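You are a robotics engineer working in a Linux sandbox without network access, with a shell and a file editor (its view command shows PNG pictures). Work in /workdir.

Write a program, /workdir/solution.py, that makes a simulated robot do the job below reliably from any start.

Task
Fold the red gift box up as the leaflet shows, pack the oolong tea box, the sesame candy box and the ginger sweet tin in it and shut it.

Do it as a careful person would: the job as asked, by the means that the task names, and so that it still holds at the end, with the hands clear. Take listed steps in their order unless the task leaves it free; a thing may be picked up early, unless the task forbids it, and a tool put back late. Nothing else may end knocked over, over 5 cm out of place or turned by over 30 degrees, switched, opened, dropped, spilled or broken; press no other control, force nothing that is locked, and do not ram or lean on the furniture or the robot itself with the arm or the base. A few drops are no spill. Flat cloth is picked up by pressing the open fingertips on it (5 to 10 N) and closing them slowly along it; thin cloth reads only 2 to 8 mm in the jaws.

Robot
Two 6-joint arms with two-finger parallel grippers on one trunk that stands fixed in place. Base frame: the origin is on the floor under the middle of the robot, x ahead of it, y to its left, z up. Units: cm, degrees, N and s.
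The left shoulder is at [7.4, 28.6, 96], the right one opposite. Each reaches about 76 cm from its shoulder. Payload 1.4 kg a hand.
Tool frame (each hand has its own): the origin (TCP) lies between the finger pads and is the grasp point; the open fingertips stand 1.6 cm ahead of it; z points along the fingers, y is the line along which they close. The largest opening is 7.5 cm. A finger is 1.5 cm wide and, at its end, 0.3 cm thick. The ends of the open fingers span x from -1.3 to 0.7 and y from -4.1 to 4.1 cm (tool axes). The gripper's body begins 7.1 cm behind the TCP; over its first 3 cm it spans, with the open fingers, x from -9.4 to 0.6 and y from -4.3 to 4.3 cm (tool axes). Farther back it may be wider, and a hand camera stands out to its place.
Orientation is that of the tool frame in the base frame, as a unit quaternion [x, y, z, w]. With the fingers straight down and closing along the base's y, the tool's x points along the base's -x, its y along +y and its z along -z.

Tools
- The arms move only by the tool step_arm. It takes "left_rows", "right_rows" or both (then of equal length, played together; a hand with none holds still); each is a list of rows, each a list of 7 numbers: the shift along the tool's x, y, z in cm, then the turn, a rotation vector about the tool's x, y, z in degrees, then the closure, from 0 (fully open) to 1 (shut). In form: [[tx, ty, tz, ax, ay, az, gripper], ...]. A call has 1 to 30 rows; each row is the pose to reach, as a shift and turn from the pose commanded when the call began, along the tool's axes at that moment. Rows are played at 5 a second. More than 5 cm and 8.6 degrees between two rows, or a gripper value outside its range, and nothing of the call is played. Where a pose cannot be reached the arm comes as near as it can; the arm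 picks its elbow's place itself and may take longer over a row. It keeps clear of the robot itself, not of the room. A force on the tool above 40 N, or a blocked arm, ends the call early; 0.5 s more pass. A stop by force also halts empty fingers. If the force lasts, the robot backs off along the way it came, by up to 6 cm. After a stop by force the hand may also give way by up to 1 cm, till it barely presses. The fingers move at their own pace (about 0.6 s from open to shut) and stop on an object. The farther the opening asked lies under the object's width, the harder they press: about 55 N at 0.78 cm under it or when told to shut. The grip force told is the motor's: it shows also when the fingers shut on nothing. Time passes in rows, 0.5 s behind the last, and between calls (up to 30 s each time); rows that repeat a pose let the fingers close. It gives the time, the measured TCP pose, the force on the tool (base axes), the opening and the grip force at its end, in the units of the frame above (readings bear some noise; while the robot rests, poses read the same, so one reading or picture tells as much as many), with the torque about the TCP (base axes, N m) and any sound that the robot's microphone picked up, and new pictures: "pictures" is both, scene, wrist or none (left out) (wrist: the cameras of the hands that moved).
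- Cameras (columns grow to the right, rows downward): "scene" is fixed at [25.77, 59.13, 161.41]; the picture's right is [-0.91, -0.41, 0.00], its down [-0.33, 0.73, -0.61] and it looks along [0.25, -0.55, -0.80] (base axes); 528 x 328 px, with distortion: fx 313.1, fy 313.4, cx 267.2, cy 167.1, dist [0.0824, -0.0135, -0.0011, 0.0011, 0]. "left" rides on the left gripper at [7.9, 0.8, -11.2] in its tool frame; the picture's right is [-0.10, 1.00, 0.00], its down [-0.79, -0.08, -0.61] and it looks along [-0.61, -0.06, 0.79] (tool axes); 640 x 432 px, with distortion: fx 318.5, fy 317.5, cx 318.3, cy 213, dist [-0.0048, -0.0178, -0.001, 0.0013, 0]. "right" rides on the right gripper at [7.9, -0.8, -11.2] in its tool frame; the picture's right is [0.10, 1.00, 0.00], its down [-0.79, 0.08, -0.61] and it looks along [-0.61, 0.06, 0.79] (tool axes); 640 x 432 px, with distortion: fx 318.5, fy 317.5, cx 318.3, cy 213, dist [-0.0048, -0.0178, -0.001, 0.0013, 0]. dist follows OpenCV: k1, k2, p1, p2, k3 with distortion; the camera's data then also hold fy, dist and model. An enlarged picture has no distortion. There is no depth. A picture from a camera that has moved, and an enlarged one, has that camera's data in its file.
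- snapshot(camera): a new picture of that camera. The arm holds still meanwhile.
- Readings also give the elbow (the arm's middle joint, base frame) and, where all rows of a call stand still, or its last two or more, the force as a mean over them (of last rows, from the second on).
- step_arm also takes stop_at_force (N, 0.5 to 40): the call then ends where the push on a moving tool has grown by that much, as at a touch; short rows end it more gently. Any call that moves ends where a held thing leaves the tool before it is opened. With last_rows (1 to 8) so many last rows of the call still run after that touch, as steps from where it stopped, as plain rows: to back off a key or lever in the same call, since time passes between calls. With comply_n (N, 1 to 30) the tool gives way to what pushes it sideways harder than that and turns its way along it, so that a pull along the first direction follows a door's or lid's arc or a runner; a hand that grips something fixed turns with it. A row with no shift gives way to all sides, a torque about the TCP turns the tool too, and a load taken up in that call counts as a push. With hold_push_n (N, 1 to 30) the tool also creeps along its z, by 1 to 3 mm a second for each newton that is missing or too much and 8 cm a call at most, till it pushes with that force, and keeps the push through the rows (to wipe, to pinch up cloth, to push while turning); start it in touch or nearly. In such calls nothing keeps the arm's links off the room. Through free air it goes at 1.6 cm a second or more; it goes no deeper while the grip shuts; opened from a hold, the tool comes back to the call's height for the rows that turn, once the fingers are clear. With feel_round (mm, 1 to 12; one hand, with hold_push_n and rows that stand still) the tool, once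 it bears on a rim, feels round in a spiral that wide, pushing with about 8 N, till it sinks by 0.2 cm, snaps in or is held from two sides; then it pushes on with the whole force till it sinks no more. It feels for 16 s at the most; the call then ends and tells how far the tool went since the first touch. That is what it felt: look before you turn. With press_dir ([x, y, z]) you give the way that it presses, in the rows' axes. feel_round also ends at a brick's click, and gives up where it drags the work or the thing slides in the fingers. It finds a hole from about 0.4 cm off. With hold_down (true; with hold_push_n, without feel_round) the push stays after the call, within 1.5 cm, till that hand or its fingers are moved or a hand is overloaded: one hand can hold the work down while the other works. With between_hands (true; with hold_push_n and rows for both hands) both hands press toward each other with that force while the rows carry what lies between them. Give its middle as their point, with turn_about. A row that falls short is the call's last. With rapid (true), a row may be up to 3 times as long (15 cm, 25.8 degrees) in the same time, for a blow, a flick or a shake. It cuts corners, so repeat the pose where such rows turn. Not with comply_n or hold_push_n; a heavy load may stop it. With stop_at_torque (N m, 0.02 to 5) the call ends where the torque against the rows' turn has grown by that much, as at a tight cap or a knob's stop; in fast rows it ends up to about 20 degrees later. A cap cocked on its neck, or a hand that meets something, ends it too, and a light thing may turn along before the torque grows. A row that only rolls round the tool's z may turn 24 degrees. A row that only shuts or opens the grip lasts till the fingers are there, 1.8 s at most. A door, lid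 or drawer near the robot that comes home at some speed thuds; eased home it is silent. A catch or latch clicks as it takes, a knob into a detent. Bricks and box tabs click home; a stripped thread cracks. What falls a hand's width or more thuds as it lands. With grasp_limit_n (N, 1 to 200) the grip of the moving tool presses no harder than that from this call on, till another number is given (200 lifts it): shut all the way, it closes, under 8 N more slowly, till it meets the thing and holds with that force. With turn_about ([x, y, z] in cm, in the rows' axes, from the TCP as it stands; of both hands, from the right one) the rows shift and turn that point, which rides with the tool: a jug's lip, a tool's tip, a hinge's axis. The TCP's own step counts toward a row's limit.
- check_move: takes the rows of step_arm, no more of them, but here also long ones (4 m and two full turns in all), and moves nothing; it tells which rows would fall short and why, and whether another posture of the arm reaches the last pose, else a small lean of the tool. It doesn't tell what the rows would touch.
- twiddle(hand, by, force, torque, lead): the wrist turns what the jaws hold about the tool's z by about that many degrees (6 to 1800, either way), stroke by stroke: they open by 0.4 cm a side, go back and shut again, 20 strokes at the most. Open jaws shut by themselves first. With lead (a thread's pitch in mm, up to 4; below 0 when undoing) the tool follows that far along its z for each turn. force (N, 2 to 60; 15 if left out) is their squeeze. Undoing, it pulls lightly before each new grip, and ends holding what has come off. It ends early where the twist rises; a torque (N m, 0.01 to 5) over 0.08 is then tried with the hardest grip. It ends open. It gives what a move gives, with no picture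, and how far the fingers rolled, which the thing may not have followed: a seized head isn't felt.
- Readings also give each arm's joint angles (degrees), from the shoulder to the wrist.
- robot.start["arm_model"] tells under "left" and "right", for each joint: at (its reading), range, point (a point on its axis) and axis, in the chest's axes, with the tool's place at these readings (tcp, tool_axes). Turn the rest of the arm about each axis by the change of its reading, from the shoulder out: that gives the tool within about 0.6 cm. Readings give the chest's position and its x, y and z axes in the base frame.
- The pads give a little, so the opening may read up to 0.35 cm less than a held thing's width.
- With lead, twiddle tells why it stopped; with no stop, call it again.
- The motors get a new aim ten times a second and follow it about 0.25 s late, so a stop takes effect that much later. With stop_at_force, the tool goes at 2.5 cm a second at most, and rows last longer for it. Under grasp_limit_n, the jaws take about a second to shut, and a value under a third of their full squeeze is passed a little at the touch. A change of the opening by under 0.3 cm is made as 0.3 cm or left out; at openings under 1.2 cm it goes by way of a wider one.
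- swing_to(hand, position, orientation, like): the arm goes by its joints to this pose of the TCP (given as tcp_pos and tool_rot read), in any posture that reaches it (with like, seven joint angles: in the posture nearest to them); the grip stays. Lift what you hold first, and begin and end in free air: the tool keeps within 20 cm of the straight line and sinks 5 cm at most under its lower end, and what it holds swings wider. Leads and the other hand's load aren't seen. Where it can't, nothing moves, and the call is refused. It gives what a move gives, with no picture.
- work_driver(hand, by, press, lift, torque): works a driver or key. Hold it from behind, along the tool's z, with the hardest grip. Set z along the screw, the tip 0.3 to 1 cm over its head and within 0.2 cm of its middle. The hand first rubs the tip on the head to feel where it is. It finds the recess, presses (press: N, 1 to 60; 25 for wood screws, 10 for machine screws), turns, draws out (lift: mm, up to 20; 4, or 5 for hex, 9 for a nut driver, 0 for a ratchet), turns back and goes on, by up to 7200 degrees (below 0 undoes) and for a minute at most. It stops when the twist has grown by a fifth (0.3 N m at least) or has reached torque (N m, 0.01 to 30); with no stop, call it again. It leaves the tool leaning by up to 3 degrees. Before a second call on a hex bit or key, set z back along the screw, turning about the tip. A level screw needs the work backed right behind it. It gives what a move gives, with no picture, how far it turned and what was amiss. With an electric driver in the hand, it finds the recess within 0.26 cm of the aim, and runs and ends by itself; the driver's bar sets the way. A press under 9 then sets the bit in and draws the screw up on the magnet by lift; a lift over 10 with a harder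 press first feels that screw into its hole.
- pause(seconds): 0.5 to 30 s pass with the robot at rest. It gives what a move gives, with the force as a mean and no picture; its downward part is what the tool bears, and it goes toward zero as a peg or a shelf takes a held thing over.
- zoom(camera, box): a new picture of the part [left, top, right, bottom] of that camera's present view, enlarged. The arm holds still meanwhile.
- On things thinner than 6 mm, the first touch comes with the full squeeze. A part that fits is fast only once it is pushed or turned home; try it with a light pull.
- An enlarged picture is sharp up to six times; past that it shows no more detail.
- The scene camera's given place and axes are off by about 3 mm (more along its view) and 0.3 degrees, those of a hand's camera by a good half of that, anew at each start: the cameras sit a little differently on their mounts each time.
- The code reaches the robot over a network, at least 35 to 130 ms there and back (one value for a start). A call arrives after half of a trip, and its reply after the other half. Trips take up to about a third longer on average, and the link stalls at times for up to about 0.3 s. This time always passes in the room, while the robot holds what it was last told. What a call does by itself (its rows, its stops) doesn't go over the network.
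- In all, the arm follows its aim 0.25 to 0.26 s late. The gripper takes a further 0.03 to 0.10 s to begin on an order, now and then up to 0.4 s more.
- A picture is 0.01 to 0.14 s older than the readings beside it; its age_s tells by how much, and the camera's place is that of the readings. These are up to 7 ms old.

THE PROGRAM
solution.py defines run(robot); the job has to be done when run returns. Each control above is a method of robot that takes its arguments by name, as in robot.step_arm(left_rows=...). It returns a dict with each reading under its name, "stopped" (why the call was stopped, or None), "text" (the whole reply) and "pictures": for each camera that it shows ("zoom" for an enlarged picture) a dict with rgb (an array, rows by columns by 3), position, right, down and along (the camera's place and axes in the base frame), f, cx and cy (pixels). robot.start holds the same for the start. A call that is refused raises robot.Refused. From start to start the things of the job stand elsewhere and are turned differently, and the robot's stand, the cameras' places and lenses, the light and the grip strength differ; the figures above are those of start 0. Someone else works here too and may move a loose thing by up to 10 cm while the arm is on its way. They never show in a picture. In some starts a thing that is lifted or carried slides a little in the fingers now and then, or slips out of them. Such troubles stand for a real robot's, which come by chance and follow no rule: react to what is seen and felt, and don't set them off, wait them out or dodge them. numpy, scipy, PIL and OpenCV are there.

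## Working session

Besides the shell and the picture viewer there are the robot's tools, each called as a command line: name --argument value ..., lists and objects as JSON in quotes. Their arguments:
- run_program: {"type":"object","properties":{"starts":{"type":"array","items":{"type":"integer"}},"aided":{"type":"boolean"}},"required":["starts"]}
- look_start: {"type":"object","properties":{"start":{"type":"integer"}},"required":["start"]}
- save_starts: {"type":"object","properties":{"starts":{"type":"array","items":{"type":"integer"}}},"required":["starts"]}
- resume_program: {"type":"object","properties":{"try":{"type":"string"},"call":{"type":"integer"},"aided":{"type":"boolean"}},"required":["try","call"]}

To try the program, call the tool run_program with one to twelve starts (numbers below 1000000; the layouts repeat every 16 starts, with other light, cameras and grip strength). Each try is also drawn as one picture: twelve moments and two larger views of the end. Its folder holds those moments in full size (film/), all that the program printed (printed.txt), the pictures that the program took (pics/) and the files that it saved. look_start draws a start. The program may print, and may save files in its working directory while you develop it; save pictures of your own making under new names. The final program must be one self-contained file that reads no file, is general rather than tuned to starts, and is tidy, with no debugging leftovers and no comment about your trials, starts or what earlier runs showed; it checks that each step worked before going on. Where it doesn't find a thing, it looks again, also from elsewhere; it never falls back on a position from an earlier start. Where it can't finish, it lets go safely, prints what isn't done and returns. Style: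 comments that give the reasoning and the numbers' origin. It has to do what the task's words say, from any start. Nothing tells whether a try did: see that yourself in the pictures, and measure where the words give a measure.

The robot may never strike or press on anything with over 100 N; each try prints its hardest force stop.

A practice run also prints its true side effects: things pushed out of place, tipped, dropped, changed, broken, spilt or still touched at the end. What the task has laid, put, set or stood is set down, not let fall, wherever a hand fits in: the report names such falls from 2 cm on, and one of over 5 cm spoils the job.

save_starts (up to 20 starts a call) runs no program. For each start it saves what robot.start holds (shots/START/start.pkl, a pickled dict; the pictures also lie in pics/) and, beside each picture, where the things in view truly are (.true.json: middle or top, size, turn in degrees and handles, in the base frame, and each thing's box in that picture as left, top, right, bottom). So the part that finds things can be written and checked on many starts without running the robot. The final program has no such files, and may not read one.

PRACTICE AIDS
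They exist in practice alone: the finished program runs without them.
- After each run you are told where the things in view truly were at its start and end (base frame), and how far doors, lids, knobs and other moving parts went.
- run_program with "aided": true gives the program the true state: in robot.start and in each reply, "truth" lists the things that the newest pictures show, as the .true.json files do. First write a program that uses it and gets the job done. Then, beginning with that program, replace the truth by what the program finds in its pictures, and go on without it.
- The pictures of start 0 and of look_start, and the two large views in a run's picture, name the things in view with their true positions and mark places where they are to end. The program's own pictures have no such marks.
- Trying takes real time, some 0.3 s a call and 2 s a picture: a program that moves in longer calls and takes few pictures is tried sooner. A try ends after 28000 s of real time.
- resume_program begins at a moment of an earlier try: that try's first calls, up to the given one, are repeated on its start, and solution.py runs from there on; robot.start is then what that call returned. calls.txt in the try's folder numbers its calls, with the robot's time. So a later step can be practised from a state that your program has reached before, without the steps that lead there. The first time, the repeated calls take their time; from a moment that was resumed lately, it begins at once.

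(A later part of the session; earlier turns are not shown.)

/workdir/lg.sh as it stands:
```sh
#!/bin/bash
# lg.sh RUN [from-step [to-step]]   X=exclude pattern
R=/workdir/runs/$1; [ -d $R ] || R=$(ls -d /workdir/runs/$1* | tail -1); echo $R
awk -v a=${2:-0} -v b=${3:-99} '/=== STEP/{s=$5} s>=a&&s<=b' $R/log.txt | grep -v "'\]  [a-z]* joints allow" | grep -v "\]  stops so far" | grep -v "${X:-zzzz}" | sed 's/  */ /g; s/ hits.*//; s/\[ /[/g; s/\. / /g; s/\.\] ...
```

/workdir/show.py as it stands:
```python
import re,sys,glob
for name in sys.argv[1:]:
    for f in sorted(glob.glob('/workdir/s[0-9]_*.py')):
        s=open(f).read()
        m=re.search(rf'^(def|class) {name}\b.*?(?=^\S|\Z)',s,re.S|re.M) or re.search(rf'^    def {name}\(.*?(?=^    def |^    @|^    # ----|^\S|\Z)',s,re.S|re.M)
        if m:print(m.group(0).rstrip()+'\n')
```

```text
truly, at the end (base frame, cm): red gift box middle [44.4, 22.7, 74.2], turned -88.0 degrees; oolong tea box middle [56.4, -20.7, 75.5], turned 97.0 degrees; red gift box inside top [44.8, 22.7, 74.3], turned -88.0 degrees; sesame candy box middle [48.9, -21.7, 75.3], turned 97.0 degrees; ginger sweet tin middle [41.2, -22.7, 75.3], turned 97.0 degrees; red gift box left front ear middle [36.6, 35.3, 77.3], turned to -7.1 degrees (shut 90.0, open 0.0); red gift box left wall top middle [43.7, 40.2, 74.2], turned to -0.0 degrees (shut 90.0, open 0.0); red gift box left outer wall middle [43.8, 36.4, 74.2], turned to 0.4 degrees (shut 90.0, open 0.0); red gift box left inner wall middle [43.5, 43.9, 74.2], turned to -0.0 degrees (shut 90.0, open 0.0); red gift box front wall middle [37.4, 22.4, 77.5], turned to 80.5 degrees (shut 90.0, open 0.0); gift tray middle [48.9, -21.7, 74.7], turned 97.0 degrees; red gift box left back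 ear middle [53.4, 35.9, 75.0], turned to 0.9 degrees (shut 90.0, open 0.0); red gift box left lid wing middle [61.8, 35.2, 79.8], turned to -0.0 degrees (shut 90.0, open 0.0); red gift box back wall middle [54.1, 23.1, 75.0], turned to 14.9 degrees (shut 90.0, open 0.0); red gift box right front ear middle [37.6, 9.6, 77.3], turned to -7.1 degrees (shut 90.0, open 0.0); red gift box lid middle [62.2, 23.4, 79.8], turned to 23.4 degrees (shut 90.0, open 0.0)
truly, parts that move: red gift box front wall turns from 90 (shut) to 0 (open) degrees: 0 at the start, 0 to 143.1 on the way, 80.5 at the end; red gift box right front ear turns from 90 (shut) to 0 (open) degrees: -0 at the start, -18.4 to -0 on the way, -7.1 at the end; red gift box right outer wall turns from 90 (shut) to 0 (open) degrees: 0 at the start, 0 to 0.7 on the way, 0 at the end; red gift box back wall turns from 90 (shut) to 0 (open) degrees: -0 at the start, -0 to 94.3 on the way, 14.9 at the end; red gift box right wall top turns from 90 (shut) to 0 (open) degrees: 0 at the start, -0.1 to 0.1 on the way, -0 at the end; red gift box left front ear turns from 90 (shut) to 0 (open) degrees: -0 at the start, -18.4 to 0.1 on the way, -7.1 at the end; red gift box left outer wall turns from 90 (shut) to 0 (open) degrees: 0 at the start, 0 to 1.8 on the way, 0.4 at the end; red gift box right back ear turns from 90 (shut) to 0 (open) degrees: 0 at the start, 0 to 0 on the way, 0 at the end
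Giving up: the right back ear does not stay folded. Not done: fold the ears in on the right; lock the side wall on the right; fold the ears in on the left; lock the side wall on the left; fold the lid's tuck flap; set the box ready for packing; pack the oolong tea box; pack the sesame candy box; pack the ginger sweet tin; fold the lid's left wing; fold the lid's right wing; shut the lid.

start 85: the program ran to its end; ended at 1505 s after 989 calls; force stops 0; side effects: none; picture: runs/086_start85/film.png
truly, at the start (base frame, cm): red gift box middle [40.8, 11.5, 74.1], turned -77.0 degrees; oolong tea box middle [40.5, -36.4, 75.5], turned 5.0 degrees; red gift box inside top [41.2, 11.6, 74.3], turned -77.0 degrees; sesame candy box middle [39.8, -28.9, 75.3], turned 5.0 degrees; ginger sweet tin middle [39.1, -21.1, 75.3], turned 5.0 degrees; red gift box front wall middle [31.3, 9.3, 74.1], turned to 0.0 degrees (shut 90.0, open 0.0); red gift box right front ear middle [34.3, -3.2, 74.1], turned to -0.0 degrees (shut 90.0, open 0.0); red gift box left front ear middle [28.5, 21.8, 74.1], turned to -0.0 degrees (shut 90.0, open 0.0); red gift box right outer wall middle [43.9, -1.9, 74.1], turned to 0.0 degrees (shut 90.0, open 0.0); gift tray middle [39.8, -28.9, 74.7], turned 5.0 degrees; red gift box right wall top middle [44.7, -5.6, 74.1], turned to 0.0 degrees (shut 90.0, open 0.0); red gift box left outer wall middle [37.7, 24.9, 74.1], turned to 0.0 degrees (shut 90.0, open 0.0); red gift box right inner wall middle [45.6, -9.1, 74.1], turned to 0.0 degrees (shut 90.0, open 0.0); red gift box left wall top middle [36.8, 28.5, 74.1], turned to 0.0 degrees (shut 90.0, open 0.0); red gift box back wall middle [50.3, 13.7, 74.1],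 turned to -0.0 degrees (shut 90.0, open 0.0); red gift box right back ear middle [53.1, 1.1, 74.1], turned to 0.0 degrees (shut 90.0, open 0.0)
truly, at the end (base frame, cm): red gift box middle [41.9, 11.6, 74.1], turned -92.0 degrees; gift tray middle [39.9, -28.8, 74.7], turned 5.0 degrees; red gift box left wall top middle [42.3, 21.6, 81.0], turned to 88.0 degrees (shut 90.0, open 0.0); red gift box left outer wall middle [42.3, 21.9, 77.6], turned to 89.6 degrees (shut 90.0, open 0.0); red gift box left lid wing middle [42.4, 20.8, 78.2], turned to 89.2 degrees (shut 90.0, open 0.0); red gift box lid middle [42.0, 11.6, 80.7], turned to 91.5 degrees (shut 90.0, open 0.0); red gift box front wall middle [35.5, 11.8, 77.5], turned to 89.4 degrees (shut 90.0, open 0.0); red gift box tuck flap middle [35.8, 11.8, 77.4], turned to 88.1 degrees (shut 90.0, open 0.0); red gift box right wall top middle [41.6, 1.6, 81.0], turned to 89.5 degrees (shut 90.0, open 0.0); red gift box back wall middle [48.3, 11.4, 77.6], turned to 90.6 degrees (shut 90.0, open 0.0); red gift box right outer wall middle [41.6, 1.3, 77.6], turned to 89.6 degrees (shut 90.0, open 0.0); red gift box right inner wall middle [41.6, 2.0, 77.6], turned to 89.9 degrees (shut 90.0, open 0.0); red gift box right lid wing middle [41.7, 2.4, 78.2], turned to 90.4 degrees (shut 90.0, open 0.0)
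truly, parts that move: red gift box front wall turns from 90 (shut) to 0 (open) degrees: 0 at the start, 0 to 143.3 on the way, 89.4 at the end; red gift box right front ear turns from 90 (shut) to 0 (open) degrees: -0 at the start, -19.1 to 156.3 on the way, 89.6 at the end; red gift box left front ear turns from 90 (shut) to 0 (open) degrees: -0 at the start, -19.1 to 147.9 on the way, 89.6 at the end; red gift box right outer wall turns from 90 (shut) to 0 (open) degrees: 0 at the start, 0 to 90.5 on the way, 89.6 at the end; red gift box right wall top turns from 90 (shut) to 0 (open) degrees: 0 at the start, -0.1 to 97.2 on the way, 89.5 at the end; red gift box left outer wall turns from 90 (shut) to 0 (open) degrees: 0 at the start, 0 to 90.4 on the way, 89.6 at the end; red gift box right inner wall turns from 90 (shut) to 0 (open) degrees: 0 at the start, 0 to 111.1 on the way, 89.9 at the end; red gift box left wall top turns from 90 (shut) to 0 (open) degrees: 0 at the start, 0 to 92.3 on the way, 88 at the end
The box is folded, packed and shut.

start 86: the program ran to its end; ended at 404 s after 254 calls; force stops 0; side effects: none; picture: runs/086_start86/film.png
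truly, at the start (base frame, cm): red gift box middle [37.0, 29.0, 74.1], turned -52.0 degrees; oolong tea box middle [58.6, -10.9, 75.5], turned 132.0 degrees; red gift box inside top [37.3, 29.2, 74.3], turned -52.0 degrees; sesame candy box middle [52.9, -16.0, 75.3], turned 132.0 degrees; ginger sweet tin middle [47.1, -21.2, 75.3], turned 132.0 degrees; red gift box front wall middle [29.3, 22.9, 74.1], turned to 0.0 degrees (shut 90.0, open 0.0); red gift box right front ear middle [37.4, 12.9, 74.1], turned to -0.0 degrees (shut 90.0, open 0.0); red gift box right outer wall middle [45.5, 18.2, 74.1], turned to 0.0 degrees (shut 90.0, open 0.0); red gift box left front ear middle [21.4, 33.1, 74.1], turned to -0.0 degrees (shut 90.0, open 0.0); red gift box left outer wall middle [28.4, 39.8, 74.1], turned to 0.0 degrees (shut 90.0, open 0.0); red gift box right wall top middle [47.8, 15.2, 74.1], turned to 0.0 degrees (shut 90.0, open 0.0); red gift box back wall middle [44.7, 35.0, 74.1], turned to -0.0 degrees (shut 90.0, open 0.0); red gift box right back ear middle [52.5, 24.9, 74.1], turned to 0.0 degrees (shut 90.0, open 0.0); red gift box left wall top middle [26.1, 42.7, 74.1], turned to 0.0 degrees (shut 90.0, open 0.0); red gift box right inner wall middle [50.1, 12.4, 74.1], turned to 0.0 degrees (shut 90.0, open 0.0); red gift box left back ear middle [36.6, 45.1, 74.1], turned to 0.0 degrees (shut 90.0, open 0.0)
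truly, at the end (base frame, cm): red gift box middle [50.6, -3.9, 76.9], turned 28.0 degrees; oolong tea box middle [58.6, -10.9, 75.5], turned 132.0 degrees; red gift box inside top [50.4, -3.6, 76.9], turned 28.0 degrees; sesame candy box middle [52.9, -16.0, 75.3], turned 132.0 degrees; ginger sweet tin middle [47.1, -21.2, 75.3], turned 132.0 degrees; red gift box left front ear middle [41.9, -14.8, 82.9], turned to -8.1 degrees (shut 90.0, open 0.0); red gift box left inner wall middle [32.0, -14.0, 76.9], turned to -0.0 degrees (shut 90.0, open 0.0); red gift box left wall top middle [35.2, -12.2, 76.9], turned to -0.0 degrees (shut 90.0, open 0.0); red gift box tuck flap middle [37.3, 20.7, 76.2], turned to 4.8 degrees (shut 90.0, open 0.0); red gift box left outer wall middle [38.5, -10.5, 76.9], turned to 0.2 degrees (shut 90.0, open 0.0); red gift box front wall middle [53.0, -8.3, 82.9], turned to 79.6 degrees (shut 90.0, open 0.0); gift tray middle [52.9, -16.0, 74.7], turned 132.0 degrees; red gift box lid middle [41.7, 12.6, 74.9], turned to 7.0 degrees (shut 90.0, open 0.0); red gift box right lid wing middle [52.0, 18.3, 74.9], turned to 0.0 degrees (shut 90.0, open 0.0); red gift box left back ear middle [35.0, -2.1, 74.2], turned to 0.4 degrees (shut 90.0, open 0.0); red gift box left lid wing middle [31.3, 7.1, 74.8], turned to -1.5 degrees (shut 90.0, open 0.0)
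truly, parts that move: red gift box front wall turns from 90 (shut) to 0 (open) degrees: 0 at the start, -0.1 to 143.5 on the way, 79.6 at the end; red gift box right front ear turns from 90 (shut) to 0 (open) degrees: -0 at the start, -19.7 to 0.1 on the way, -8.1 at the end; red gift box right outer wall turns from 90 (shut) to 0 (open) degrees: 0 at the start, 0 to 0.3 on the way, 0.2 at the end; red gift box left front ear turns from 90 (shut) to 0 (open) degrees: -0 at the start, -19.7 to 0.1 on the way, -8.1 at the end; red gift box left outer wall turns from 90 (shut) to 0 (open) degrees: 0 at the start, 0 to 1.2 on the way, 0.2 at the end; red gift box right wall top turns from 90 (shut) to 0 (open) degrees: 0 at the start, -0.1 to 0 on the way, -0.1 at the end; red gift box back wall turns from 90 (shut) to 0 (open) degrees: -0 at the start, -0 to 92 on the way, 24.7 at the end; red gift box right back ear turns from 90 (shut) to 0 (open) degrees: 0 at the start, 0 to 0 on the way, 0 at the end
Giving up: the front wall slips out of the fingers. Not done: fold the ears in on the right; lock the side wall on the right; fold the ears in on the left; lock the side wall on the left; fold the lid's tuck flap; set the box ready for packing; pack the oolong tea box; pack the sesame candy box; pack the ginger sweet tin; fold the lid's left wing; fold the lid's right wing; shut the lid.

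start 87: the program ran to its end; ended at 1806 s after 1209 calls; force stops 1, the hardest at 40 N; side effects: none; picture: runs/086_start87/film.png
truly, at the start (base frame, cm): red gift box middle [42.9, 9.0, 74.1], turned -133.0 degrees; oolong tea box middle [44.4, -20.3, 75.5], turned 133.0 degrees; red gift box inside top [43.1, 8.8, 74.3], turned -133.0 degrees; sesame candy box middle [38.8, -25.5, 75.3], turned 133.0 degrees; ginger sweet tin middle [33.2, -30.9, 75.3], turned 133.0 degrees; red gift box right front ear middle [27.0, 6.2, 74.1], turned to -0.0 degrees (shut 90.0, open 0.0); red gift box right outer wall middle [33.5, -1.0, 74.1], turned to 0.0 degrees (shut 90.0, open 0.0); red gift box right wall top middle [30.9, -3.8, 74.1], turned to 0.0 degrees (shut 90.0, open 0.0); red gift box right inner wall middle [28.4, -6.4, 74.1], turned to 0.0 degrees (shut 90.0, open 0.0); red gift box front wall middle [35.7, 15.7, 74.1], turned to 0.0 degrees (shut 90.0, open 0.0); gift tray middle [38.8, -25.5, 74.7], turned 133.0 degrees; red gift box right back ear middle [41.1, -7.0, 74.1], turned to 0.0 degrees (shut 90.0, open 0.0); red gift box back wall middle [50.0, 2.3, 74.1], turned to -0.0 degrees (shut 90.0, open 0.0); red gift box right lid wing middle [49.1, -12.9, 74.1], turned to 0.0 degrees (shut 90.0, open 0.0); red gift box left front ear middle [44.6, 25.0, 74.1], turned to -0.0 degrees (shut 90.0, open 0.0); red gift box left outer wall middle [52.2, 19.1, 74.1], turned to 0.0 degrees (shut 90.0, open 0.0)
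truly, at the end (base frame, cm): red gift box middle [41.4, 11.5, 74.1], turned -91.0 degrees; gift tray middle [39.8, -25.2, 74.7], turned 134.0 degrees; red gift box left wall top middle [41.6, 21.5, 81.0], turned to 86.6 degrees (shut 90.0, open 0.0); red gift box left outer wall middle [41.6, 21.8, 77.6], turned to 89.6 degrees (shut 90.0, open 0.0); red gift box left lid wing middle [41.7, 20.7, 78.2], turned to 89.1 degrees (shut 90.0, open 0.0); red gift box left inner wall middle [41.6, 21.1, 77.6], turned to 92.7 degrees (shut 90.0, open 0.0); red gift box lid middle [41.4, 11.5, 80.7], turned to 91.3 degrees (shut 90.0, open 0.0); red gift box front wall middle [34.9, 11.6, 77.5], turned to 89.4 degrees (shut 90.0, open 0.0); red gift box tuck flap middle [35.2, 11.6, 77.4], turned to 88.3 degrees (shut 90.0, open 0.0); red gift box right wall top middle [41.1, 1.5, 81.0], turned to 89.5 degrees (shut 90.0, open 0.0); red gift box back wall middle [47.7, 11.3, 77.6], turned to 90.8 degrees (shut 90.0, open 0.0); red gift box right outer wall middle [41.1, 1.1, 77.6], turned to 89.6 degrees (shut 90.0, open 0.0); red gift box right inner wall middle [41.1, 1.8, 77.6], turned to 89.9 degrees (shut 90.0, open 0.0); red gift box right lid wing middle [41.2, 2.4, 78.2], turned to 92.7 degrees (shut 90.0, open 0.0)
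truly, parts that move: red gift box right front ear turns from 90 (shut) to 0 (open) degrees: -0 at the start, -20.7 to 156 on the way, 89.6 at the end; red gift box right outer wall turns from 90 (shut) to 0 (open) degrees: 0 at the start, -3.5 to 90.5 on the way, 89.6 at the end; red gift box right wall top turns from 90 (shut) to 0 (open) degrees: 0 at the start, -0.1 to 99 on the way, 89.5 at the end; red gift box right inner wall turns from 90 (shut) to 0 (open) degrees: 0 at the start, 0 to 111 on the way, 89.9 at the end; red gift box front wall turns from 90 (shut) to 0 (open) degrees: 0 at the start, 0 to 143.9 on the way, 89.4 at the end; red gift box right back ear turns from 90 (shut) to 0 (open) degrees: 0 at the start, -74.1 to 160.4 on the way, 89.6 at the end; red gift box back wall turns from 90 (shut) to 0 (open) degrees: -0 at the start, -0 to 161 on the way, 90.8 at the end; red gift box right lid wing turns from 90 (shut) to 0 (open) degrees: 0 at the start, -2.9 to 154.9 on the way, 92.7 at the end
The box is folded, packed and shut.
```

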